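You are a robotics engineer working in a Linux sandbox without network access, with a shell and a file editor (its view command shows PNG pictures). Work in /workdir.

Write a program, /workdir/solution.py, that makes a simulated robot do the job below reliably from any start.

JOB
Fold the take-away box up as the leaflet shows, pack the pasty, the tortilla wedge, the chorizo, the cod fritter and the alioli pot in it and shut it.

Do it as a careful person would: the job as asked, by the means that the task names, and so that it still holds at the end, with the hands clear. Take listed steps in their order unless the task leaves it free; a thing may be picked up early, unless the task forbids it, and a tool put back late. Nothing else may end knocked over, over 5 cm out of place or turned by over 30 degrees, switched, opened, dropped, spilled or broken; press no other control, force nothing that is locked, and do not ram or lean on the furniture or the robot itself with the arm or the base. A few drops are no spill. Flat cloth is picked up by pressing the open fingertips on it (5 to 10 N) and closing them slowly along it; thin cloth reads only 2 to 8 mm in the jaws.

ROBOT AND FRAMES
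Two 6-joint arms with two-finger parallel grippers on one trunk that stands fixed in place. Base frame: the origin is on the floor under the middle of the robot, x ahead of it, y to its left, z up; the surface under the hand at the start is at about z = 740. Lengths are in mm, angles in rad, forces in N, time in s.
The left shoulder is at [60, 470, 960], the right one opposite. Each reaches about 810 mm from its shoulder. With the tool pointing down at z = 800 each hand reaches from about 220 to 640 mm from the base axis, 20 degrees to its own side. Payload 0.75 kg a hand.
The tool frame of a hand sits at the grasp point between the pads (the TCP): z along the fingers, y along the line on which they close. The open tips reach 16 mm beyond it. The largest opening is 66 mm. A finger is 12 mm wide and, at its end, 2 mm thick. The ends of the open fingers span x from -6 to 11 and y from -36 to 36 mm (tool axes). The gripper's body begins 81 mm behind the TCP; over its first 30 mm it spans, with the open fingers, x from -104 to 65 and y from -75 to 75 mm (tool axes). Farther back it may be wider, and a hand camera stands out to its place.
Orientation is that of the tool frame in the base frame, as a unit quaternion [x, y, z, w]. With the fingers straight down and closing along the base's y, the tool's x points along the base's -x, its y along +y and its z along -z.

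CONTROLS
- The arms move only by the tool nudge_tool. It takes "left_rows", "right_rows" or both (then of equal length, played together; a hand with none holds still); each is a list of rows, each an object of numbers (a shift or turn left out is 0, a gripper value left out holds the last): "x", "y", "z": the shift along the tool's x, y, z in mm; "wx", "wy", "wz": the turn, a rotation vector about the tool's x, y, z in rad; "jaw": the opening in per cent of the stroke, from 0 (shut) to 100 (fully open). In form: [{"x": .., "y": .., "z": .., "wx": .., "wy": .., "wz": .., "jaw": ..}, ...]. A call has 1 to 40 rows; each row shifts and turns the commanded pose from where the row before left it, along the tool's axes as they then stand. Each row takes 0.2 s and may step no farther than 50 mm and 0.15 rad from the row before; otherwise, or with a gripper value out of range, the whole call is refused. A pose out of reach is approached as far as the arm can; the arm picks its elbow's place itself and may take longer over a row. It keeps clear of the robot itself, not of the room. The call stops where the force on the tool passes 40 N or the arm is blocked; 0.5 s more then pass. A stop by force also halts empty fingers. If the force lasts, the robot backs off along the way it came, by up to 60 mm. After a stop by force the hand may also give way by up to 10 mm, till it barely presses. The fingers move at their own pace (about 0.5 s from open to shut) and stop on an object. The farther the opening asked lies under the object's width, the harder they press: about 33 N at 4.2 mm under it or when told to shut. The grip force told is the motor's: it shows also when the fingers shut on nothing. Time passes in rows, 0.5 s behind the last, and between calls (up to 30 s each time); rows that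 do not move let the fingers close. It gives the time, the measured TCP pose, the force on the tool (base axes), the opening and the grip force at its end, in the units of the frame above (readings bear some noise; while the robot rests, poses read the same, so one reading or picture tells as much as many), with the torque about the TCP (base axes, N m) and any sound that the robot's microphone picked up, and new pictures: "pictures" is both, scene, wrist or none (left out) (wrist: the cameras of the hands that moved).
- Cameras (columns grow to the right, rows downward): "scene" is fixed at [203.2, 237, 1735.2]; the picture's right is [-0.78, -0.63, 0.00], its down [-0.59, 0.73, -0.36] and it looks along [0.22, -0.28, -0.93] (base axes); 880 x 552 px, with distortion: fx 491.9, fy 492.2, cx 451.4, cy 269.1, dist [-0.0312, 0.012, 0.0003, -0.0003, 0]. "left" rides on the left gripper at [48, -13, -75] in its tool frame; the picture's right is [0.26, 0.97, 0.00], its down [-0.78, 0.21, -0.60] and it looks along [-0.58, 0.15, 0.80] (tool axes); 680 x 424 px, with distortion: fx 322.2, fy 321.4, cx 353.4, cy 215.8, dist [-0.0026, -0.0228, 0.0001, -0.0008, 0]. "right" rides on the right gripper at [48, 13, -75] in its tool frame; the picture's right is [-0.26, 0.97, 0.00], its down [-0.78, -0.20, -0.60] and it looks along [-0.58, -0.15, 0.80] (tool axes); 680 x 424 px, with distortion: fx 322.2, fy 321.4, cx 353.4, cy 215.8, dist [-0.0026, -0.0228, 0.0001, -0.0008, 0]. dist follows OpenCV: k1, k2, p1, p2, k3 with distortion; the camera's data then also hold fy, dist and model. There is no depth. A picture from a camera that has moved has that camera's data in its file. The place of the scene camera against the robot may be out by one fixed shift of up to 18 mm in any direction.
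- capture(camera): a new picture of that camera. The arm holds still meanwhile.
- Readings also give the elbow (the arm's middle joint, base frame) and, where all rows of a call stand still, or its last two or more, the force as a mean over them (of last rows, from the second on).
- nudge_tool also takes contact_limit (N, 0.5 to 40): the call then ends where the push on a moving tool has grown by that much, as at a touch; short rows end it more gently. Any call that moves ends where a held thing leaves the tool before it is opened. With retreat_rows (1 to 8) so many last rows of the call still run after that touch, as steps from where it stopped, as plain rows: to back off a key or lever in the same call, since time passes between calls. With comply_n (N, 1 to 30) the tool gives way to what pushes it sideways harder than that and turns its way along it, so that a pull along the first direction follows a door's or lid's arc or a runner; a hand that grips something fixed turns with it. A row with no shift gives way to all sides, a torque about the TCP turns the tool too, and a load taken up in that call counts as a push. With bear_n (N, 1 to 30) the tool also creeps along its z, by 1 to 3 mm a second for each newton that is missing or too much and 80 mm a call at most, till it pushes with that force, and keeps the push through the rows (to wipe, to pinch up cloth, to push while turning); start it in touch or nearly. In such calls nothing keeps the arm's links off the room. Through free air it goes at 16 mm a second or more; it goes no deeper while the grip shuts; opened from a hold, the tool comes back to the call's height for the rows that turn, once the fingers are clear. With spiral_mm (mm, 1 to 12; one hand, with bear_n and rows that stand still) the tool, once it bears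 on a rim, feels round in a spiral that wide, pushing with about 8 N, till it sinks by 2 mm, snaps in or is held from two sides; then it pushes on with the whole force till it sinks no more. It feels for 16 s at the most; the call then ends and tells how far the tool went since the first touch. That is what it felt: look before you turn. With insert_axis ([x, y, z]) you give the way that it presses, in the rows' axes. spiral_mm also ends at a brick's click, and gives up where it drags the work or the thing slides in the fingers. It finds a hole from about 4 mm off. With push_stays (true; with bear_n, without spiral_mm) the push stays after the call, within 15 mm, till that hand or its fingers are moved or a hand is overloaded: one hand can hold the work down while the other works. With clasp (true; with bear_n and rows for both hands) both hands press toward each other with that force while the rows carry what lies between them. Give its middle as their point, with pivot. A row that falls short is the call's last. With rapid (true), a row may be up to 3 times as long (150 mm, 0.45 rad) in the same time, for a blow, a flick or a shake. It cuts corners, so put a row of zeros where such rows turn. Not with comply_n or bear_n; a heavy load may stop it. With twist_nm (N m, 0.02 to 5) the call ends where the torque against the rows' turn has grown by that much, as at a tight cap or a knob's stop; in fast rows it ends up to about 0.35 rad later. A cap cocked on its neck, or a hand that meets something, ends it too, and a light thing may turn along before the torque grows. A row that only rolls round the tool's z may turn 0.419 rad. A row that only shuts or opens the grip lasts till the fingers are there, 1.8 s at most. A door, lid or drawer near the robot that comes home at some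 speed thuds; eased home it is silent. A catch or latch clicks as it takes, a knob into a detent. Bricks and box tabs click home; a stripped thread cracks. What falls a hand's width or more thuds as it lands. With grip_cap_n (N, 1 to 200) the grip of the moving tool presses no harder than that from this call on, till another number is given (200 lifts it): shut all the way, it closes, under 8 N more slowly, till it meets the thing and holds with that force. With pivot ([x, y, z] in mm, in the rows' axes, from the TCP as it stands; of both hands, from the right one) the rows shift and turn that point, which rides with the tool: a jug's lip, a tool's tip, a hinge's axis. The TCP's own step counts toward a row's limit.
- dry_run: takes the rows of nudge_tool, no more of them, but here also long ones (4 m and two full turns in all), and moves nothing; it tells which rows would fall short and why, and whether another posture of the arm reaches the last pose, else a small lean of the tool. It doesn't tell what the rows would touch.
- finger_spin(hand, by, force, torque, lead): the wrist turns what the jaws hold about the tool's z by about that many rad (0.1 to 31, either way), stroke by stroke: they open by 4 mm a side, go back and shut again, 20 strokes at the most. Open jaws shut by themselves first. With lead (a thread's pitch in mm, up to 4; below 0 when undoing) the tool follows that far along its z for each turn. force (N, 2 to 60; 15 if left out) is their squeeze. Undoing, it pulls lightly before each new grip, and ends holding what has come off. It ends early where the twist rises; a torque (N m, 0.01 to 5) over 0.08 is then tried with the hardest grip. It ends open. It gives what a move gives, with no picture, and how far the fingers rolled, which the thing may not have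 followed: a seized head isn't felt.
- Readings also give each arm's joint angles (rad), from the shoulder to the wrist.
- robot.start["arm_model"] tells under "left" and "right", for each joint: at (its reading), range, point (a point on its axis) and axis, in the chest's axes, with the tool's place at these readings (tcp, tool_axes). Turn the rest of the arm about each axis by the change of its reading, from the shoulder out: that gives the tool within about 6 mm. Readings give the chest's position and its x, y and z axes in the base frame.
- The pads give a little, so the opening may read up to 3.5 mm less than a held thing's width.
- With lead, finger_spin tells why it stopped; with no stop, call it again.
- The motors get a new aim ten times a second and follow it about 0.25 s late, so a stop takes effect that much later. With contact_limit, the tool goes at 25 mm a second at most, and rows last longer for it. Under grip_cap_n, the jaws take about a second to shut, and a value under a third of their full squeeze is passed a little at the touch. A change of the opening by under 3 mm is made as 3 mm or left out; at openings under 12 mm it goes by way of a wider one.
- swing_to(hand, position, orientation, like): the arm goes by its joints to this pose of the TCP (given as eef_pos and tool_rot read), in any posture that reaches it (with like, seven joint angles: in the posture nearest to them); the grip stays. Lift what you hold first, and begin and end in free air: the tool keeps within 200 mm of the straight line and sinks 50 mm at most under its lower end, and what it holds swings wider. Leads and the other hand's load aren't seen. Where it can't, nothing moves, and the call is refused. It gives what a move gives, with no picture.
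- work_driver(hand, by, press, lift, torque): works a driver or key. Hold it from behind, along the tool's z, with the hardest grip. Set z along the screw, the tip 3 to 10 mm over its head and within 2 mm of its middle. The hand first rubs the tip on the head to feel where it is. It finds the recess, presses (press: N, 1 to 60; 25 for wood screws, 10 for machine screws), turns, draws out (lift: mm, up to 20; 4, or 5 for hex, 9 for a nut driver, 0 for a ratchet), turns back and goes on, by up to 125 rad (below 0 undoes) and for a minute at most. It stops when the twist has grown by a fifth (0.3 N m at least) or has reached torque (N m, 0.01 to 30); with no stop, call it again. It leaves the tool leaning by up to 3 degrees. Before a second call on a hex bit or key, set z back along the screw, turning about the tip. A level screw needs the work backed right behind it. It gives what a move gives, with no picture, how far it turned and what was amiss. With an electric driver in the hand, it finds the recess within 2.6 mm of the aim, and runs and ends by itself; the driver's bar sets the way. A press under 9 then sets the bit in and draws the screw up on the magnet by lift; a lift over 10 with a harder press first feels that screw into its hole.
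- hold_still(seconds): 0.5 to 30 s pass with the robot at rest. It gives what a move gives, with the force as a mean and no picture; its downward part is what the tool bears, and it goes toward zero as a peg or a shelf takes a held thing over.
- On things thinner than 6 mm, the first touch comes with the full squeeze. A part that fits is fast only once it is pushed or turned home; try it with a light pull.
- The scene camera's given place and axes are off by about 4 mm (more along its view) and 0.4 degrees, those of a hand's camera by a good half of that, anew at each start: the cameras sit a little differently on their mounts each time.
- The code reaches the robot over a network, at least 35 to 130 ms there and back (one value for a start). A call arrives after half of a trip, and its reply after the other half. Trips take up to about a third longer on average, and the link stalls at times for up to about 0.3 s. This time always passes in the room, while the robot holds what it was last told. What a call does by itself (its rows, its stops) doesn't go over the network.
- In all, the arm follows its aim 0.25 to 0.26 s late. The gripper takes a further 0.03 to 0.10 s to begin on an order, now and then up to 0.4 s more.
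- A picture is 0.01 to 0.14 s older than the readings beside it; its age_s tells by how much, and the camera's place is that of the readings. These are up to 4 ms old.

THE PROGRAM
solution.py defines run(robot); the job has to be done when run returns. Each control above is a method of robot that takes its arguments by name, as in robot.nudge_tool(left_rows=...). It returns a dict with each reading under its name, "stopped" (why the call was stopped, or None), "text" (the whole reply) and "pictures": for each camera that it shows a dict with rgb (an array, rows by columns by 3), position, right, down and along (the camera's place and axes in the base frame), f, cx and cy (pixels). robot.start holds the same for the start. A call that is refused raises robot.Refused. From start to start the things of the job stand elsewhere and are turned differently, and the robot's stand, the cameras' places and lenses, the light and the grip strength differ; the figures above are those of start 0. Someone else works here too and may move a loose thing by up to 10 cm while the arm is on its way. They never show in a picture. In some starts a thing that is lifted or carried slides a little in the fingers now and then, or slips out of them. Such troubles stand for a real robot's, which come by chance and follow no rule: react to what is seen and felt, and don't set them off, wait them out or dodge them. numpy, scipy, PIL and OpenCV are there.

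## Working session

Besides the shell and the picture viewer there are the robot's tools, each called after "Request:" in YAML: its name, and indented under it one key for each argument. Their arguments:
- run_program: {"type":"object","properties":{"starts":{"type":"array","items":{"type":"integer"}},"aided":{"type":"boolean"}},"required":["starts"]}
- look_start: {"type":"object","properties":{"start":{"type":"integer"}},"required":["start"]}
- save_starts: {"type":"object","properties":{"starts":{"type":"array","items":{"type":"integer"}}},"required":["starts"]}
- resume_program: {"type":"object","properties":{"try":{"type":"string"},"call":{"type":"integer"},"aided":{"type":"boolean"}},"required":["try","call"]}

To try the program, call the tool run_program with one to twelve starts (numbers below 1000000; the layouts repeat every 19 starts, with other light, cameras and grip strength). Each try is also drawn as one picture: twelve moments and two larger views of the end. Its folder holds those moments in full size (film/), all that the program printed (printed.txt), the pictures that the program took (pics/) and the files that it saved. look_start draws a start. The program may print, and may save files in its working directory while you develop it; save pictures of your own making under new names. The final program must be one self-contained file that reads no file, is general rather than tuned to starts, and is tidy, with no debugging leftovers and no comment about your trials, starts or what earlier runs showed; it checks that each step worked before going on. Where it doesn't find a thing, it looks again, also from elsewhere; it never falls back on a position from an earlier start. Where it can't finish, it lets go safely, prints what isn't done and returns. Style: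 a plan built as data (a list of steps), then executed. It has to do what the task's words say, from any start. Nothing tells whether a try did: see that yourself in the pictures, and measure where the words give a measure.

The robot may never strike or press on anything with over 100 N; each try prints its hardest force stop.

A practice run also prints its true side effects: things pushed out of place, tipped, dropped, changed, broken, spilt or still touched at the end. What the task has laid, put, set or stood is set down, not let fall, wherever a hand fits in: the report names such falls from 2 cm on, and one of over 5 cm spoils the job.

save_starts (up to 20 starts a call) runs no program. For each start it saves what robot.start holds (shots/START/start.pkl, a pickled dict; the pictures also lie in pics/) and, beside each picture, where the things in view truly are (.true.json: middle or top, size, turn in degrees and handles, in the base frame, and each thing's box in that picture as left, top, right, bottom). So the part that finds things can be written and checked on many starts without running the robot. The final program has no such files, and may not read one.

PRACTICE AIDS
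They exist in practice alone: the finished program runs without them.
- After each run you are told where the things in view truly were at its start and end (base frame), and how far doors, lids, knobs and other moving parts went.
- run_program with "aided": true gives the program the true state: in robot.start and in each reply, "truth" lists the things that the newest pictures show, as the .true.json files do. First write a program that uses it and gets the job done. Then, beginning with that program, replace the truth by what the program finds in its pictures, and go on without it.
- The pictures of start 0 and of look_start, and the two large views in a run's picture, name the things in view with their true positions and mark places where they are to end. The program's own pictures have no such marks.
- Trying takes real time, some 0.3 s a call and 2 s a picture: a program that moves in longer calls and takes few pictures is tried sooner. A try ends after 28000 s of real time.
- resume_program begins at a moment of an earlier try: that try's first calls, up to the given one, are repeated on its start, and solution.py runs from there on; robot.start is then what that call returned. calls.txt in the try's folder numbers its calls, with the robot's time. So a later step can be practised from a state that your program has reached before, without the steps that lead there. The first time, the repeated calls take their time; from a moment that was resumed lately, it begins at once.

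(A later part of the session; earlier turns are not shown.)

Request:
run_program:
  starts: [0]
  aided: true

```text
start 0: the program crashed; ended at 146 s after 63 calls; force stops 1, the hardest at 44 N; side effects: tapas box right dust is still touched; picture: runs/019_start0/film.png
truly, at the start (base frame, mm): take-away box middle [458.0, 229.0, 741.0], turned 180.0 degrees; pasty middle [328.0, -305.0, 754.0], turned -86.0 degrees; take-away box inside top [458.0, 227.0, 743.0], turned 180.0 degrees; tortilla wedge middle [390.0, -305.0, 757.0], turned -90.0 degrees; chorizo middle [452.0, -305.0, 756.0], turned -96.0 degrees; cod fritter middle [510.0, -305.0, 758.0], turned -82.0 degrees; alioli pot middle [572.0, -305.0, 759.0], turned -90.0 degrees; black order tray middle [450.0, -305.0, 746.0], turned -90.0 degrees; take-away box right back ear middle [338.0, 104.0, 741.0], turned to 0.0 degrees (shut 90.0, open 0.0); take-away box right lid wing middle [347.0, -20.0, 741.0], turned to 0.0 degrees (shut 90.0, open 0.0); take-away box lid flap middle [458.0, -133.0, 741.0], turned to 0.0 degrees (shut 90.0, open 0.0); take-away box back wall middle [458.0, 103.0, 741.0], turned to -0.0 degrees (shut 90.0, open 0.0); take-away box lid middle [458.0, -17.0, 741.0], turned to 0.0 degrees (shut 90.0, open 0.0); take-away box right side middle [338.0, 229.0, 741.0], turned to 0.0 degrees (shut 90.0, open 0.0); take-away box left lid wing middle [569.0, -21.0, 741.0], turned to 0.0 degrees (shut 90.0, open 0.0); take-away box left back ear middle [578.0, 104.0, 741.0], turned to 0.0 degrees (shut 90.0, open 0.0)
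truly, at the end (base frame, mm): take-away box middle [377.0, 230.0, 742.0], turned -165.0 degrees; pasty middle [328.0, -305.0, 754.0], turned -86.0 degrees; take-away box inside top [378.0, 228.0, 743.0], turned -165.0 degrees; tortilla wedge middle [390.0, -305.0, 757.0], turned -90.0 degrees; chorizo middle [452.0, -305.0, 756.0], turned -96.0 degrees; cod fritter middle [510.0, -305.0, 758.0], turned -82.0 degrees; alioli pot middle [572.0, -305.0, 759.0], turned -90.0 degrees; take-away box right lid wing middle [334.0, -40.0, 742.0], turned to -0.0 degrees (shut 90.0, open 0.0); take-away box lid middle [440.0, -8.0, 742.0], turned to 0.0 degrees (shut 90.0, open 0.0); take-away box right back ear middle [307.0, 82.0, 764.0], turned to -1.3 degrees (shut 90.0, open 0.0); take-away box lid flap middle [470.0, -120.0, 742.0], turned to 0.0 degrees (shut 90.0, open 0.0); take-away box back wall middle [409.0, 108.0, 742.0], turned to -0.0 degrees (shut 90.0, open 0.0); take-away box left lid wing middle [548.0, 17.0, 742.0], turned to 0.3 degrees (shut 90.0, open 0.0); take-away box right side middle [275.0, 203.0, 764.0], turned to 68.3 degrees (shut 90.0, open 0.0); black order tray middle [450.0, -305.0, 746.0], turned -90.0 degrees; take-away box left back ear middle [526.0, 140.0, 742.0], turned to 0.5 degrees (shut 90.0, open 0.0)
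truly, parts that move: take-away box right back ear turns from 90 (shut) to 0 (open) degrees: 0 at the start, -1.4 to 0 on the way, -1.3 at the end; take-away box right lid wing turns from 90 (shut) to 0 (open) degrees: 0 at the start, 0 to 0 on the way, -0 at the end; take-away box lid flap turns from 90 (shut) to 0 (open) degrees: 0 at the start, 0 to 0 on the way, 0 at the end; take-away box back wall turns from 90 (shut) to 0 (open) degrees: -0 at the start, -0 to 0.4 on the way, -0 at the end; take-away box lid turns from 90 (shut) to 0 (open) degrees: 0 at the start, 0 to 0 on the way, 0 at the end; take-away box right side turns from 90 (shut) to 0 (open) degrees: 0 at the start, 0 to 136 on the way, 68.3 at the end; take-away box left lid wing turns from 90 (shut) to 0 (open) degrees: 0 at the start, 0 to 0.3 on the way, 0.3 at the end; take-away box left back ear turns from 90 (shut) to 0 (open) degrees: 0 at the start, 0 to 0.6 on the way, 0.5 at the end
.1 F [16 -7 -5] gf 0
rolled #34 box [433, 240, 742] y-175 t0 earNb=-1? sideN=69 earNf=-1? | gap 0.0 F [ 2 -1  2] gf 26
let go #35 box [431, 240, 742] y-175 t0 earNb=-1? sideN=69 earNf=-1? | gap 59.9 F [ 0  0 -6] gf 0
down #39 box [431, 240, 742] y-175 t0 earNb=-1? sideN=69 earNf=-1? | gap 59.6 F [-10   4   6] gf 0
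pinch #40 box [428, 239, 742] y-175 t0 earNb=-1? sideN=68 earNf=-1? | gap 40.9 F [ 7 -2 -4] gf 0
rolled #42 box [413, 237, 742] y-173 t0 earNb=-1? sideN=68 earNf=-1? | gap 0.0 F [ 2 -1  2] gf 26
let go #43 box [407, 235, 742] y-173 t0 earNb=-1? sideN=68 earNf=-1? | gap 60.5 F [-2  1 -5] gf 0
down #47 box [407, 235, 742] y-173 t0 earNb=-1? sideN=68 earNf=-1? | gap 59.6 F [-5  2  8] gf 0
pinch #48 box [404, 234, 742] y-173 t0 earNb=-1? sideN=68 earNf=-1? | gap 36.7 F [13 -6 -4] gf 1
rolled #50 box [389, 232, 742] y-171 t0 earNb=-1? sideN=68 earNf=-1? | gap 0.0 F [ 2 -1  3] gf 18
let go #51 box [385, 230, 742] y-171 t0 earNb=-1? sideN=68 earNf=-1? | gap 59.6 F [-2  1 -5] gf 0
pinch2 #54 box [372, 226, 742] y-170 t0 earNb=-1? sideN=68 earNf=-1? | gap 26.3 F [12 -5 -5] gf 0
clamped depth 21.5 #55 box [367, 225, 742] y-169 t0 earNb=-1? sideN=68 earNf=-1? | gap 0.0 F [12 -6 -4] gf 25
over #56 box [367, 225, 742] y-169 t0 earNb=-1 sideN=68 earNf=-1? | gap 0.0 F [ 2 -1  3] gf 26
REST #58 box [367, 225, 742] y-169 t0 earNb=-1? sideN=68 earNf=-1? | gap 24.1 F [ 0  0 -4] gf 0
CHECKPOINT sides 58
down #61 box [367, 225, 742] y-169 t0 earNb=-1 sideN=68 earNf=-1? | gap 52.1 F [-8 19  8] gf 0
pinch #62 box [372, 227, 742] y-167 t0 earNb=-1 sideN=68 earNf=-1? | gap 28.8 F [-1  0  3] gf 0
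Traceback (most recent call last):
  File "solution.py", line 482, in run
    c=panel_up(rig,L,'near wing',40,1,142,82)
  File "solution.py", line 466, in panel_up
    if prise(rig,arm,Crease(truebox(),name,inner),width): break
       ~~~~~^^^^^^^^^^^^^^^^^^^^^^^^^^^^^^^^^^^^^^^^^^^^
  File "solution.py", line 370, in prise
    rig.line(arm, [pose(-4, 22, held, 0), pose(-2, 46, held - 1, 0)], step=10); say('rolled')
    ~~~~~~~~^^^^^^^^^^^^^^^^^^^^^^^^^^^^^^^^^^^^^^^^^^^^^^^^^^^^^^^^^^^^^^^^^^
  File "solution.py", line 242, in line
    raise Trouble(f"the {arm.side} hand can't reach {np.round(target)}")
<run_path>.Trouble: the left hand can't reach [327. -42. 736.]
```

```bash
cd /workdir; head -24 runs/019_start0/printed.txt | cut -c1-190
```

```text
slid #6 box [441, 244, 742] y-179 t0  | gap 66.1 F [ 0  1 -6] gf 0
down #9 box [441, 244, 742] y-179 t0  | gap 60.5 F [-5  5 24] gf 1
pinch #10 box [443, 243, 741] y-179 t0  | gap 50.1 F [-10   8  21] gf 13
rolled #12 box [438, 244, 742] y-178 t0 sideN=5 | gap 0.3 F [-9  4  3] gf 0
let go #13 box [443, 242, 742] y-178 t0 sideN=5 | gap 60.2 F [11 -4 -5] gf 0
down #16 box [443, 242, 742] y-178 t0 sideN=5 | gap 60.5 F [-3  4 25] gf 1
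pinch #17 box [444, 241, 741] y-178 t0 sideN=5 | gap 49.0 F [-10   8  21] gf 13
rolled #19 box [445, 241, 741] y-178 t0 sideN=54 | gap 44.2 F [-9  4 14] gf 16
let go #21 box [450, 240, 742] y-178 t0 sideN=24 | gap 59.9 F [ 8 -6 -5] gf 0
pinch2 #24 box [450, 240, 742] y-178 t0 sideN=24 | gap 51.8 F [-19  12  31] gf 6
stop: stopped in row 2 (left hand): the force on the tool passed its limit at 44 N (the readings are from after the stop); the commanded pose is now the measured one
clamped depth 21.5 #25 box [449, 240, 742] y-178 t0 sideN=22 | gap 52.1 F [ 1 -1  4] gf 0
over #26 box [452, 240, 742] y-179 t0 earNb=-1 sideN=136 sideF=1 earNf=-1 | gap 2.0 F [-10   5   4] gf 33
REST #28 box [453, 242, 742] y-177 t0 earNb=-1 sideN=69 sideF=1 earNf=-1 | gap 23.8 F [ 2 -2 -7] gf 0
down #31 box [453, 242, 742] y-177 t0 earNb=-1? sideN=69 sideF=1 earNf=-1? | gap 59.6 F [-11   5   5] gf 0
pinch #32 box [448, 241, 741] y-177 t0 earNb=-1? sideN=69 earNf=-1? | gap 36.1 F [16 -7 -5] gf 0
rolled #34 box [433, 240, 742] y-175 t0 earNb=-1? sideN=69 earNf=-1? | gap 0.0 F [ 2 -1  2] gf 26
let go #35 box [431, 240, 742] y-175 t0 earNb=-1? sideN=69 earNf=-1? | gap 59.9 F [ 0  0 -6] gf 0
down #39 box [431, 240, 742] y-175 t0 earNb=-1? sideN=69 earNf=-1? | gap 59.6 F [-10   4   6] gf 0
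pinch #40 box [428, 239, 742] y-175 t0 earNb=-1? sideN=68 earNf=-1? | gap 40.9 F [ 7 -2 -4] gf 0
rolled #42 box [413, 237, 742] y-173 t0 earNb=-1? sideN=68 earNf=-1? | gap 0.0 F [ 2 -1  2] gf 26
let go #43 box [407, 235, 742] y-173 t0 earNb=-1? sideN=68 earNf=-1? | gap 60.5 F [-2  1 -5] gf 0
down #47 box [407, 235, 742] y-173 t0 earNb=-1? sideN=68 earNf=-1? | gap 59.6 F [-5  2  8] gf 0
pinch #48 box [404, 234, 742] y-173 t0 earNb=-1? sideN=68 earNf=-1? | gap 36.7 F [13 -6 -4] gf 1
```

View /workdir/runs/019_start0/film.png

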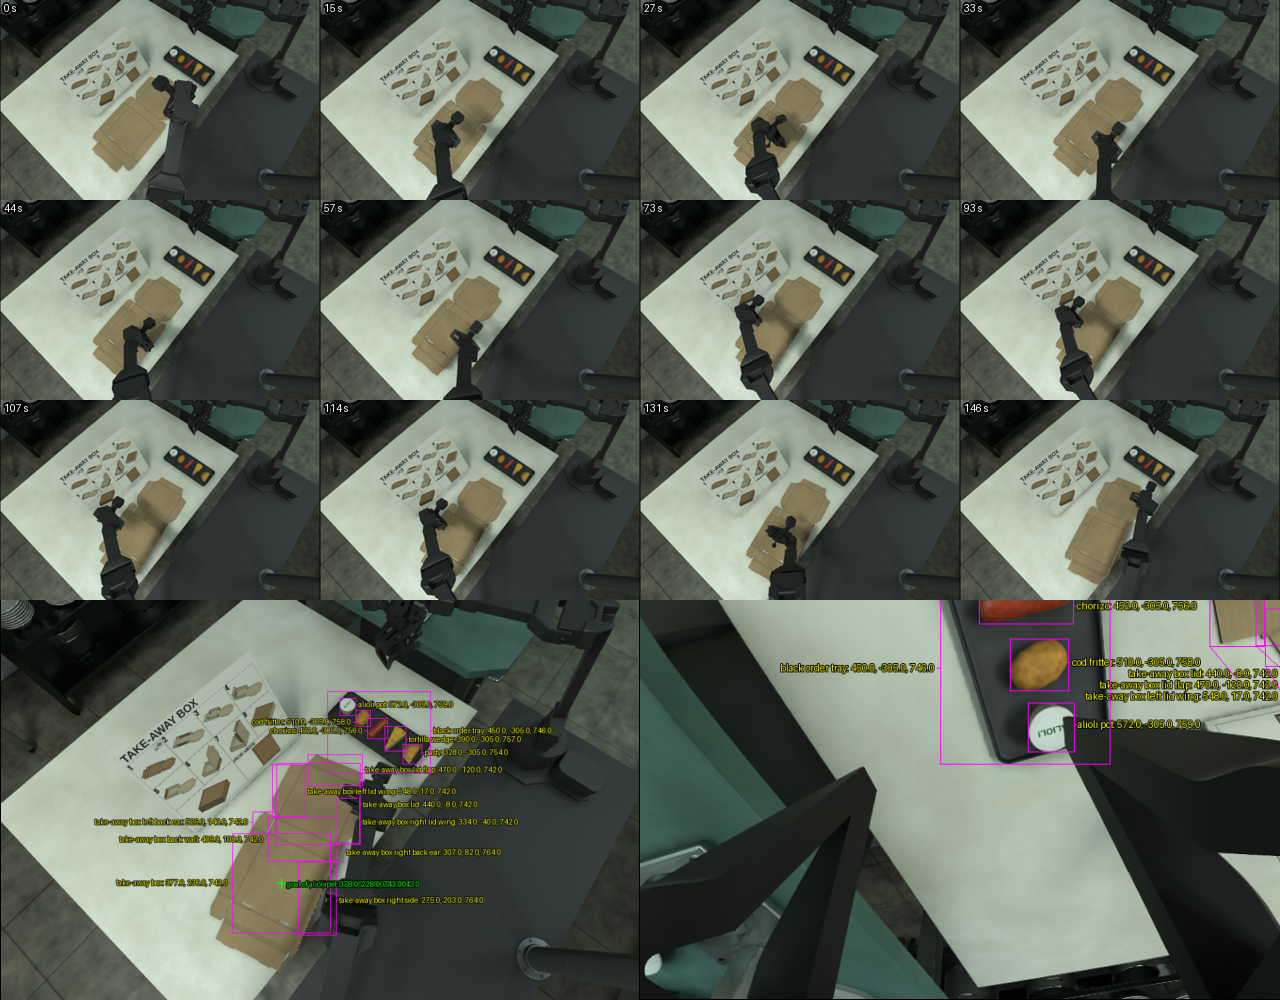

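```bash
cd /workdir; ls; ls dev; cat build.sh; wc -l dev/*.py
```

```text
build.sh
dev
mont.py
pics
rect.py
runs
shots
solution.py
start0
view
arm.py
box.py
cal1.pkl
cal1.py
cal2.py
cal3.py
ctl.py
dbg.py
e1.py
e2.py
e3.py
e_cal.py
e_servo.py
e_shape.py
errs.pkl
fold.py
kin.py
servo.py
servo2.py
shp.py
tips.py
#!/bin/bash
cd /workdir/dev; cat "$@" | grep -v "^from \(kin\|vis\|box\|lib\) import" > ../solution.py
  190 dev/arm.py
   66 dev/box.py
   68 dev/cal1.py
   40 dev/cal2.py
   30 dev/cal3.py
   69 dev/ctl.py
   44 dev/dbg.py
   20 dev/e1.py
   20 dev/e2.py
   21 dev/e3.py
   26 dev/e_cal.py
   20 dev/e_servo.py
   31 dev/e_shape.py
   94 dev/fold.py
   70 dev/kin.py
   24 dev/servo.py
   28 dev/servo2.py
    6 dev/shp.py
   38 dev/tips.py
  905 total
```

```bash
cd /workdir/dev; cat arm.py ctl.py box.py
```

```text
"""Folds the take-away box, packs the five foods in it and shuts it."""
import cv2
import numpy as np
from scipy.ndimage import map_coordinates
from scipy.optimize import least_squares
from scipy.spatial.transform import Rotation

# ---------------------------------------------------------------- geometry

EX, EY, EZ = np.eye(3)
TABLE = 740.0
rad = np.radians


class Trouble(Exception):
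    """A step can't be done."""


def vec(*v):
    return np.array(v, float)


def unit(v):
    return np.asarray(v, float) / np.linalg.norm(v)


def turn(v):
    return cv2.Rodrigues(np.asarray(v, float))[0]


def turn_vector(R):
    return Rotation.from_matrix(R).as_rotvec()


def rx(a):
    c, s = np.cos(a), np.sin(a)
    return np.array([[1, 0, 0], [0, c, -s], [0, s, c]])


def ry(a):
    c, s = np.cos(a), np.sin(a)
    return np.array([[c, 0, s], [0, 1, 0], [-s, 0, c]])


def rz(a):
    c, s = np.cos(a), np.sin(a)
    return np.array([[c, -s, 0], [s, c, 0], [0, 0, 1]])


def wrap(a):
    return (a + np.pi) % (2 * np.pi) - np.pi


def axes(z, y):
    """Tool axes with the fingers along z, closing as nearly along y as may be."""
    z = unit(z)
    y = unit(np.asarray(y, float) - z * np.dot(y, z))
    return np.stack([np.cross(y, z), y, z], 1)


def hand(closing, lean=0.0, toward=0.0):
    """Tool axes, in degrees: pointing down and closing along one bearing, then pointed toward another."""
    upright = axes(-EZ, rz(rad(closing)) @ EX)
    return turn(-(rz(rad(toward)) @ EY) * rad(lean)) @ upright


# ---------------------------------------------------------------- the arms

JOINT_RANGE = np.array([[-3.054, 3.054], [-1.815, 1.2217], [0.035, 3.107],
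                        [-3.054, 3.054], [-1.8326, 2.199], [-3.054, 3.054]])
UPPER_ARM, FOREARM, WRIST_TO_TCP = vec(59.55, 0, 300), 300.0, 199.7
OPEN = 66.0


def fingertip(finger, gap):
    """Middle of a fingertip's inner edge in the tool frame; finger is -1, 1, or 0 for the point between."""
    return vec(4.2, finger * max(gap / 2 - 0.4, 0), 16)


class Arm:
    """One arm: its kinematics, how it differs from its readings, and how it trails its command."""

    def __init__(self, side, reply):
        self.side = side
        model = reply["arm_model"][side]
        self.shoulder = vec(*model["point"][1]) + np.round(reply["chest position"], -1)
        self.signs = vec(-1, 1, 1, -1, 1, -1) if side == "left" else np.ones(6)
        self.errors = np.zeros(15)  # joint offsets, shift of the base, shift and turn of the camera
        self.read(reply)
        self.take_command(self.q)

    def read(self, reply):
        self.gap = reply[self.side + "_finger_gap"]
        self.force = vec(*reply[self.side + "_wrist_force"])
        R = Rotation.from_quat(reply[self.side + "_tool_rot"]).as_matrix()
        listed = vec(*reply[self.side + "_joint angles"])[[0, 1, 3, 4, 5, 6]] * self.signs
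        q = self.inverse(vec(*reply[self.side + "_eef_pos"]), R, listed[4] < 0)
        self.q = q if q is not None and np.abs(q - listed).max() < 0.03 else listed

    def chain(self, q):
        """Points on the six axes, their directions, and the tool's pose."""
        waist = rz(q[0])
        upper = waist @ ry(q[1])
        fore = upper @ ry(q[2])
        rolled = fore @ rz(q[3])
        R = rolled @ ry(q[4]) @ rz(q[5])
        elbow = self.shoulder + upper @ UPPER_ARM
        wrist = elbow + fore[:, 2] * FOREARM
        points = [self.shoulder, self.shoulder, elbow, wrist, wrist, wrist]
        directions = [EZ, waist[:, 1], waist[:, 1], fore[:, 2], rolled[:, 1], R[:, 2]]
        return points, directions, wrist + R[:, 2] * WRIST_TO_TCP, R

    def forward(self, q):
        return self.chain(q)[2:]

    def inverse(self, p, R, flipped=False):
        w = p - R[:, 2] * WRIST_TO_TCP - self.shoulder
        length, crook = np.linalg.norm(UPPER_ARM), np.arctan2(UPPER_ARM[0], UPPER_ARM[2])
        cosine = (w @ w - length ** 2 - FOREARM ** 2) / (2 * length * FOREARM)
        if abs(cosine) > 1:
            return None
        bend = np.arccos(cosine)
        q0 = np.arctan2(w[1], w[0])
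        q1 = (np.arctan2(np.hypot(w[0], w[1]), w[2]) - crook
              - np.arctan2(FOREARM * np.sin(bend), length + FOREARM * cosine))
        M = (rz(q0) @ ry(q1 + bend + crook)).T @ R
        q3, q4, q5 = np.arctan2(M[1, 2], M[0, 2]), np.arccos(np.clip(M[2, 2], -1, 1)), np.arctan2(M[2, 1], -M[2, 0])
        if flipped:
            q3, q4, q5 = wrap(q3 + np.pi), -q4, wrap(q5 + np.pi)
        return vec(q0, q1, bend + crook, q3, q4, q5)

    def pose(self, q=None, errors=None):
        """Where the tool truly is at these readings."""
        e = self.errors if errors is None else errors
        p, R = self.forward((self.q if q is None else q) + e[:6])
        return p + e[6:9], R

    def point(self, local):
        p, R = self.pose()
        return p + R @ local

    def solve(self, p, R):
        """The readings that put the tool truly there, or None where the joints can't do it."""
        q = self.inverse(p - self.errors[6:9], R)
        if q is None:
            return None
        q = q - self.errors[:6]
        inside = np.minimum(q - JOINT_RANGE[:, 0], JOINT_RANGE[:, 1] - q).min() > 0.04
        return q if inside and q[2] > 0.35 and q[4] > 0.12 else None

    def lag(self, q):
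        """Reading minus command, per joint, while it turns forward and while it turns backward."""
        points, directions, _, R = self.chain(q)
        elbow, wrist = points[2], points[3]
        masses = [(0.79, 0.3 * self.shoulder + 0.7 * elbow), (0.73, 0.37 * elbow + 0.63 * wrist),
                  (0.72, wrist + 91 * R[:, 2] - 12 * R[:, 0])]
        out = np.cross(directions[1], EZ)
        shoulder = sum(m * (c - self.shoulder) @ out for m, c in masses) * 9.81e-3
        bend = sum(m * (c - elbow) @ out for m, c in masses[1:]) * 9.81e-3
        roll = 0.08 * np.cross(masses[2][1] - wrist, -EZ) @ directions[3]
        return (vec(-3, 1.5 + 0.5 * shoulder, -4 + bend, roll - 3, -3.8, -2.5) / 1000,
                vec(3, 4 + 4.25 * shoulder, -1.2 + 5.9 * max(bend, 0), roll + 3, 3.8, 2.5) / 1000)

    def commands(self, path, last):
        """Joint commands under which the soft joints run on from last along this path."""
        out = []
        for q in path:
            self.heading = np.clip(self.heading + (q - last) / 0.003, 0, 1)
            ahead, behind = self.lag(q)
            out.append(q - behind + self.heading * (behind - ahead))
            last = q
        return out

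    def take_command(self, q):
        """Notes a joint command that was reached by other means than a known path."""
        ahead, behind = self.lag(q)
        self.command, self.aim = self.forward(q), self.q
        self.heading = np.clip((behind - (self.q - q)) / (behind - ahead), 0, 1)

    def rows(self, commands, gaps):
        p, R = self.command
        out = []
        for q, gap in zip(commands, gaps):
            P, Q = self.forward(q)
            row = dict(zip(("x", "y", "z", "wx", "wy", "wz"), map(float, np.r_[R.T @ (P - p), turn_vector(R.T @ Q)])))
            if gap is not None:
                row["jaw"] = float(np.clip(gap / OPEN * 100, 0, 100))
            out.append(row)
            p, R = P, Q
        return out


class Rig:
    """The robot: moves its arms and takes its pictures."""

    def __init__(self, robot):
        self.robot = robot
        self.arms = {side: Arm(side, robot.start) for side in ("left", "right")}
        self.left, self.right = self.arms.values()
        self.reply = robot.start

    def call(self, name, **arguments):
        self.reply = getattr(self.robot, name)(**arguments)
        for arm in self.arms.values():
            arm.read(self.reply)
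        return self.reply

    def anchor(self, arm):
        """Gives the arm an absolute command where it stands, so that the rows have a known origin."""
        q = arm.q - sum(arm.lag(arm.q)) / 2
        p, R = arm.forward(q)
        like = np.insert(q * arm.signs, 2, 0.0)
        self.call("swing_to", hand=arm.side, position=p.tolist(), like=like.tolist(),
                  orientation=Rotation.from_matrix(R).as_quat().tolist())
        arm.take_command(q)

    def play(self, arm, path, gaps, free=False, **options):
        """Runs along a path of joint readings, a row for each. Tells whether it got through."""
        for first in range(0, len(path), 40):
            part = path[first:first + 40]
            commands = arm.commands(part, arm.q if free and not first else arm.aim)
            reply = self.call("nudge_tool", **{arm.side + "_rows": arm.rows(commands, gaps[first:first + 40])}, **options)
            if reply["stopped"] or any("out of reach" in key for key in reply):
                print("stop:", reply["stopped"] or [v for k, v in reply.items() if "out of reach" in k])
                arm.take_command(arm.q)
                return False
            arm.command, arm.aim = arm.forward(commands[-1]), part[-1]
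        return True

    def line(self, arm, poses, step=20.0, free=False, **options):
        """Moves the tool straight through poses, each (point, axes, point's place in the tool frame, opening)."""
        p, R = arm.pose(arm.aim)
        path, gaps = [], []
        for target, Q, local, gap in poses:
            start, swing = p + R @ local, turn_vector(R.T @ Q)
            count = int(np.ceil(max(np.linalg.norm(target - start) / step, np.linalg.norm(swing) * 150 / step,
                                    np.linalg.norm(swing) / 0.11, 1)))
            for t in np.arange(1, count + 1) / count:
                S = R @ turn(swing * t)
                q = arm.solve(start + (target - start) * t - S @ local, S)
                if q is None:
                    raise Trouble(f"the {arm.side} hand can't reach {np.round(target)}")
                path.append(q)
                gaps.append(gap)
            p, R = target - Q @ local, Q
        return self.play(arm, path, gaps, free, **options)

    def travel(self, arm, target, R, local, gap=None):
        """Goes through free air, joint by joint evenly."""
        goal = arm.solve(target - R @ local, R)
        if goal is None:
            raise Trouble(f"the {arm.side} hand can't reach {np.round(target)}")
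        change = goal - arm.aim
        count = int(np.ceil(max(np.abs(change[:3]).sum() / 0.07, np.abs(change[3:]).sum() / 0.09, 1)))
        path = [arm.aim + change * t for t in np.arange(1, count + 1) / count]
        return self.play(arm, path, [gap] * count, True)

    def picture(self, camera):
        return self.robot.capture(camera=camera)["pictures"][camera]


# ---------------------------------------------------------------- the box

CARD = 3.0


def mirrored(half):
    return half + [(-x, y) for x, y in reversed(half)]


def blank_panels():
    """Each panel of the flat blank: its parent, a point on its crease, the way out from there, and its outline.

    The origin is the middle of the floor; y points to the front wall and x to the far side.
    """
    panels = {
        "floor": (None, (0, 0), (0, 1), mirrored([(96.5, 101.5), (96.5, -101.5)])),
        "front": ("floor", (0, 101.5), (0, 1), mirrored([(97, 149.5), (97, 101.5)])),
        "rim": ("front", (0, 149.5), (0, 1), mirrored([(93, 155.5), (93, 149.5)])),
        "liner": ("rim", (0, 155.5), (0, 1),
                  mirrored([(37, 203), (38, 206), (70, 206), (71, 203), (91, 203), (93, 155.5)])),
        "back": ("floor", (0, -101.5), (0, -1), mirrored([(96.5, -101.5), (96.5, -149.5)])),
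        "lid": ("back", (0, -149.5), (0, -1), mirrored([(92, -149.5), (92, -342.5)])),
        "flap": ("lid", (0, -342.5), (0, -1), mirrored([(89, -342.5), (76, -382.5)])),
    }
    paired = {
        "side": ("floor", (96.5, 0), (1, 0), [(96.5, 100), (144.5, 100), (144.5, -100), (96.5, -100)]),
        "front ear": ("side", (121, 98), (0, 1), [(99, 158), (133, 158), (143, 138), (143, 98), (99, 98)]),
        "back ear": ("side", (121, -98), (0, -1), [(99, -98), (143, -98), (143, -134), (133, -154), (99, -154)]),
        "wing": ("lid", (92, -255), (1, 0),
                 [(92, -154), (105, -160.5), (116, -171), (132, -198), (132, -321), (92, -337)]),
    }
    for where, sign in (("near ", -1), ("far ", 1)):
        for name, (parent, point, out, outline) in paired.items():
            flip = vec(sign, 1)
            panels[where + name] = (where + parent if parent in paired else parent, flip * point, flip * out,
                                    (flip * outline)[::sign])
    return {name: (parent, vec(*point, CARD / 2), vec(*out, 0), np.array(outline, float))
            for name, (parent, point, out, outline) in panels.items()}


PANELS = blank_panels()


class Box:
    """Where the box lies and how far each crease is folded, in degrees."""

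    def __init__(self, x, y, yaw, folds=None):
        self.x, self.y, self.yaw, self.folds = x, y, yaw, dict(folds or {})

    def folded(self, folds):
        return Box(self.x, self.y, self.yaw, {**self.folds, **folds})

    def frame(self, panel="floor"):
        """The shift and turn that take this panel from the flat drawing to its place."""
        parent, point, out, _ = PANELS[panel]
        if parent is None:
            return vec(self.x, self.y, TABLE), rz(rad(self.yaw))
        p, R = self.frame(parent)
        fold = turn(np.cross(out, EZ) * rad(self.folds.get(panel, 0)))
        return p + R @ (point - fold @ point), R @ fold

    def place(self, point, panel="floor"):
        p, R = self.frame(panel)
        return p + np.asarray(point, float) @ R.T
```

```bash
cd /workdir/dev; cat fold.py dbg.py e3.py
```

```text
def pad(finger, gap, depth):
    """The point on a finger's pad that lies this far up from its tip."""
    return fingertip(finger, gap) + vec(0, finger * 0.096 * depth, -depth)


class Crease:
    """The plane across a crease, for one hand: u runs out toward the free edge, z up from the card's underside."""

    def __init__(self, box, panel, inner, shift=(0, 0, 0)):
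        parent, point, out, _ = PANELS[panel]
        self.origin = box.place(point + shift - EZ * CARD / 2, parent)
        R = box.frame(parent)[1]
        self.out, self.up, self.inner = R @ out, R[:, 2], inner

    def at(self, u, z):
        return self.origin + u * self.out + z * self.up

    def on(self, angle, r, lift=0.0):
        """A point of the panel, r from the crease and lift above its middle plane."""
        c, s = np.cos(rad(angle)), np.sin(rad(angle))
        return self.at(r * c - lift * s, CARD / 2 + r * s + lift * c)

    def tool(self, lean):
        """Jaws across the crease, the hand leaning inward by this much."""
        c, s = np.cos(rad(lean)), np.sin(rad(lean))
        return axes(s * self.out - c * self.up, -self.inner * (c * self.out + s * self.up))


def prise(rig, arm, crease, width, valley=-2.0):
    """Pinches a flat panel between its crease and its edge and rolls it half way up. Tells whether it held."""
    gap, inner = min(width - valley + 10, OPEN), crease.inner

    def pose(z, lean, gap, jaw):
        return crease.at(valley, z), crease.tool(lean), fingertip(inner, gap), jaw

    rig.travel(arm, *pose(62, -3, gap, gap))
    rig.line(arm, [pose(9, -3, gap, gap)], step=12)
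    rig.line(arm, [pose(-3, -3, gap, gap)], step=3); say('down')
    held = width - valley
    rig.line(arm, [pose(-3, -3, g, g) for g in np.arange(gap - 3.2, held + 1, -3.2)] + [pose(-3, -3, held, 0)] * 4, grip_cap_n=4)
    held = arm.gap; say('pinch')
    rig.line(arm, [pose(-4, -1, held, 0)] * 2, grip_cap_n=16)
    rig.line(arm, [pose(-4, 22, held, 0), pose(-2, 46, held - 1, 0)], step=10); say('rolled')
    ok = arm.gap > held - 9
    if ok:
        rig.line(arm, [pose(-1, 20, held - 1, 0)], step=12, grip_cap_n=8)
    lean = 20 if ok else 46
    rig.line(arm, [pose(5, lean, arm.gap, gap), pose(7, lean, gap, gap), pose(7, lean, gap, gap)], step=30); say('let go')
    return ok


def clamp(rig, arm, crease, width, rest, lean=-8.0, valley=-2.0):
    """Closes the jaws on the faces of a half-raised panel, bringing it upright. Gives the depth of the grip."""
    inner = crease.inner
    gap = min(width - valley + 6, OPEN)

    def pose(z, gap, jaw):
        return crease.at(valley, z), crease.tool(lean), fingertip(inner, gap), jaw

    rig.line(arm, [pose(12, gap, gap)], step=15)
    rig.line(arm, [pose(1, gap, gap)], step=4)
    held = width * np.cos(rad(rest - lean)) - valley
    rig.line(arm, [pose(1, g, g) for g in np.arange(gap - 3.2, held + 1, -3.2)] + [pose(1, held, 0)] * 4, grip_cap_n=6); say('pinch2')
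    R = crease.tool(lean)
    depth = (crease.at(valley, CARD) - crease.on(rest, width, -CARD / 2)) @ R[:, 2]
    poses = []
    for g in np.linspace(arm.gap - 3.5, CARD, int(arm.gap / 3.6)):
        span = g - 0.8 + 0.096 * depth
        skew = np.degrees(np.arctan2(depth, span) + np.arcsin(CARD / np.hypot(depth, span)))
        poses.append((crease.on(lean + skew, width, -CARD / 2) - 1.5 * crease.up, R, pad(-inner, g, depth), g - 1.5))
    rig.line(arm, poses + [poses[-1][:3] + (0,)] * 2, step=30, grip_cap_n=200); say(f'clamped depth {depth:.1f}')
    return depth


def swing(rig, arm, crease, r, angles, press=1.5, **options):
    """Turns a panel that is held by its faces, with the fingertips r from its crease."""
    path = np.concatenate([np.linspace(a, b, int(abs(b - a) / 5) + 2)[1:] for a, b in zip(angles, angles[1:])])
    return rig.line(arm, [(crease.on(a, r) - press * crease.up, crease.tool(a - 90), fingertip(0, 0), 0) for a in path], step=30, **options)


def slide(rig, arm, box, goal, spot=(0, 0, 0), closing=0):
    """Presses both fingertips on the card and takes the box along to the goal."""
    tip = fingertip(0, 0)

    def pose(b, z):
        return b.place(vec(*spot) + z * EZ), hand(b.yaw + closing), tip, OPEN

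    rig.travel(arm, *pose(box, 75))
    rig.line(arm, [pose(box, 10)], step=15)
    rig.line(arm, [pose(box, 0)], step=3)
    rig.line(arm, [pose(goal, 0)], step=10)
    rig.line(arm, [pose(goal, 10), pose(goal, 75)], step=15)

import pickle, os
np.set_printoptions(precision=1,suppress=True,linewidth=200)
SHORT={'right side':'sideN','left side':'sideF','right front ear':'earNf','left front ear':'earFf','right back ear':'earNb','left back ear':'earFb','front wall':'front','wall top':'top','inner wall':'inner','back wall':'back','lid':'lid','right lid wing':'wingN','left lid wing':'wingF','lid flap':'flap'}
class Spy:
    """Logs each call; keeps the latest truth."""
    def __init__(s,robot,start=None):
        s.r=robot; s.start=start or robot.start; s.Refused=robot.Refused; s.log=[]; s.ang={}; s.n=0; s.box=None; s.things={}; s.see(robot.start)
    def see(s,r):
        s.fresh={}
        for t in r.get('truth',[]):
            s.things[t['name']]=t
            if t['name']=='take-away box': s.box=t
            if 'now' in t and t['name'][14:] in SHORT: s.ang[SHORT[t['name'][14:]]]=s.fresh[SHORT[t['name'][14:]]]=t['now']
        if 'sound' in r or 'heard' in r.get('text',''): print('   SOUND',[l for l in r['text'].split('\n') if 'sound' in l or 'heard' in l])
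    def __getattr__(s,name):
        def f(**k):
            r=getattr(s.r,name)(**k); s.n+=1; s.see(r); s.log.append((name,k,{a:b for a,b in r.items() if a!='pictures'})); return r
        return f
    def frame(s): return np.r_[s.box['centre'][:2],TABLE],rz(rad(s.box['yaw']-180))
    def state(s): return (f"#{s.n} box {[int(x) for x in s.box['centre']]} y{s.box['yaw']:.0f} t{s.box['tilt']:.0f} " if s.box else f'#{s.n} ')+' '.join(f"{k}={v:.0f}{'' if k in s.fresh else '?'}" for k,v in s.ang.items() if abs(v)>0.6)
def checkpoint(spy,rig,name,extra=None):
    pickle.dump(dict(n=spy.n,arms=rig.arms and {k:a.__dict__ for k,a in rig.arms.items()},ang=spy.ang,extra=extra),open(f'ck_{name}.pkl','wb')); print('CHECKPOINT',name,spy.n)
def begin(robot,ck=None,start=0):
    spy=Spy(robot)
    if 'arm_model' not in robot.start: spy.start=dict(robot.start,arm_model=pickle.load(open('/workdir/shots/0/start.pkl','rb'))['arm_model'])
    rig=Rig(spy); extra=None
    if ck:
        d=pickle.load(open('/workdir/runs/'+ck,'rb')); spy.n=d['n']; spy.ang={**d['ang'],**spy.ang}; extra=d['extra']
        for k,a in d['arms'].items(): rig.arms[k].__dict__.update(a)
    elif start is not None:
        for k,e in pickle.load(open('/workdir/dev/errs.pkl','rb'))[start].items(): rig.arms[k].errors=e
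    return spy,rig,extra
G={}
LONG={'sideN':'near side','sideF':'far side','earNf':'near front ear','earFf':'far front ear','earNb':'near back ear','earFb':'far back ear','top':'rim','inner':'liner','wingN':'near wing','wingF':'far wing'}
def say(tag,arm=None):
    spy,rig=G['spy'],G['rig']; arm=arm or G.get('arm') or rig.left
    print(tag,spy.state(),'| gap',arm.gap,'F',np.round(arm.force).astype(int),'gf %.0f'%rig.reply[arm.side+'_gripper_force'])
def truebox():
    spy=G['spy']; b=spy.box
    return Box(b['centre'][0],b['centre'][1],(b['yaw']%360)-180,{LONG.get(k,k):v for k,v in spy.ang.items()})
_begin=begin
def begin(*a,**k):
    r=_begin(*a,**k); G['spy'],G['rig']=r[:2]; return r
def panel_up(rig,arm,name,width,inner,top,back):
    for k in range(3):
        if prise(rig,arm,Crease(truebox(),name,inner),width): break
    c=Crease(truebox(),name,inner)
    d=clamp(rig,arm,c,width,22)
    swing(rig,arm,c,width-d,(82,top)); say('over')
    swing(rig,arm,c,width-d,(top,back),press=0)
    t=fingertip(0,0); R=c.tool(back-90)
    rig.line(arm,[(c.on(back,width-d),R,t,24)]*3+[(c.on(back,70),R,t,24)]); say('REST')
    return c
def run(robot):
    spy,rig,_=begin(robot); L=rig.left
    try:
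        rig.anchor(L)
        slide(rig,L,truebox(),Box(415,260,0)); say('slid')
        panel_up(rig,L,'near side',48,1,139,80)
        panel_up(rig,L,'far side',48,-1,139,80)
        checkpoint(spy,rig,'sides')
        c=panel_up(rig,L,'near wing',40,1,142,82)
        checkpoint(spy,rig,'wing')
    finally: pickle.dump(spy.log,open('log.pkl','wb'))
```

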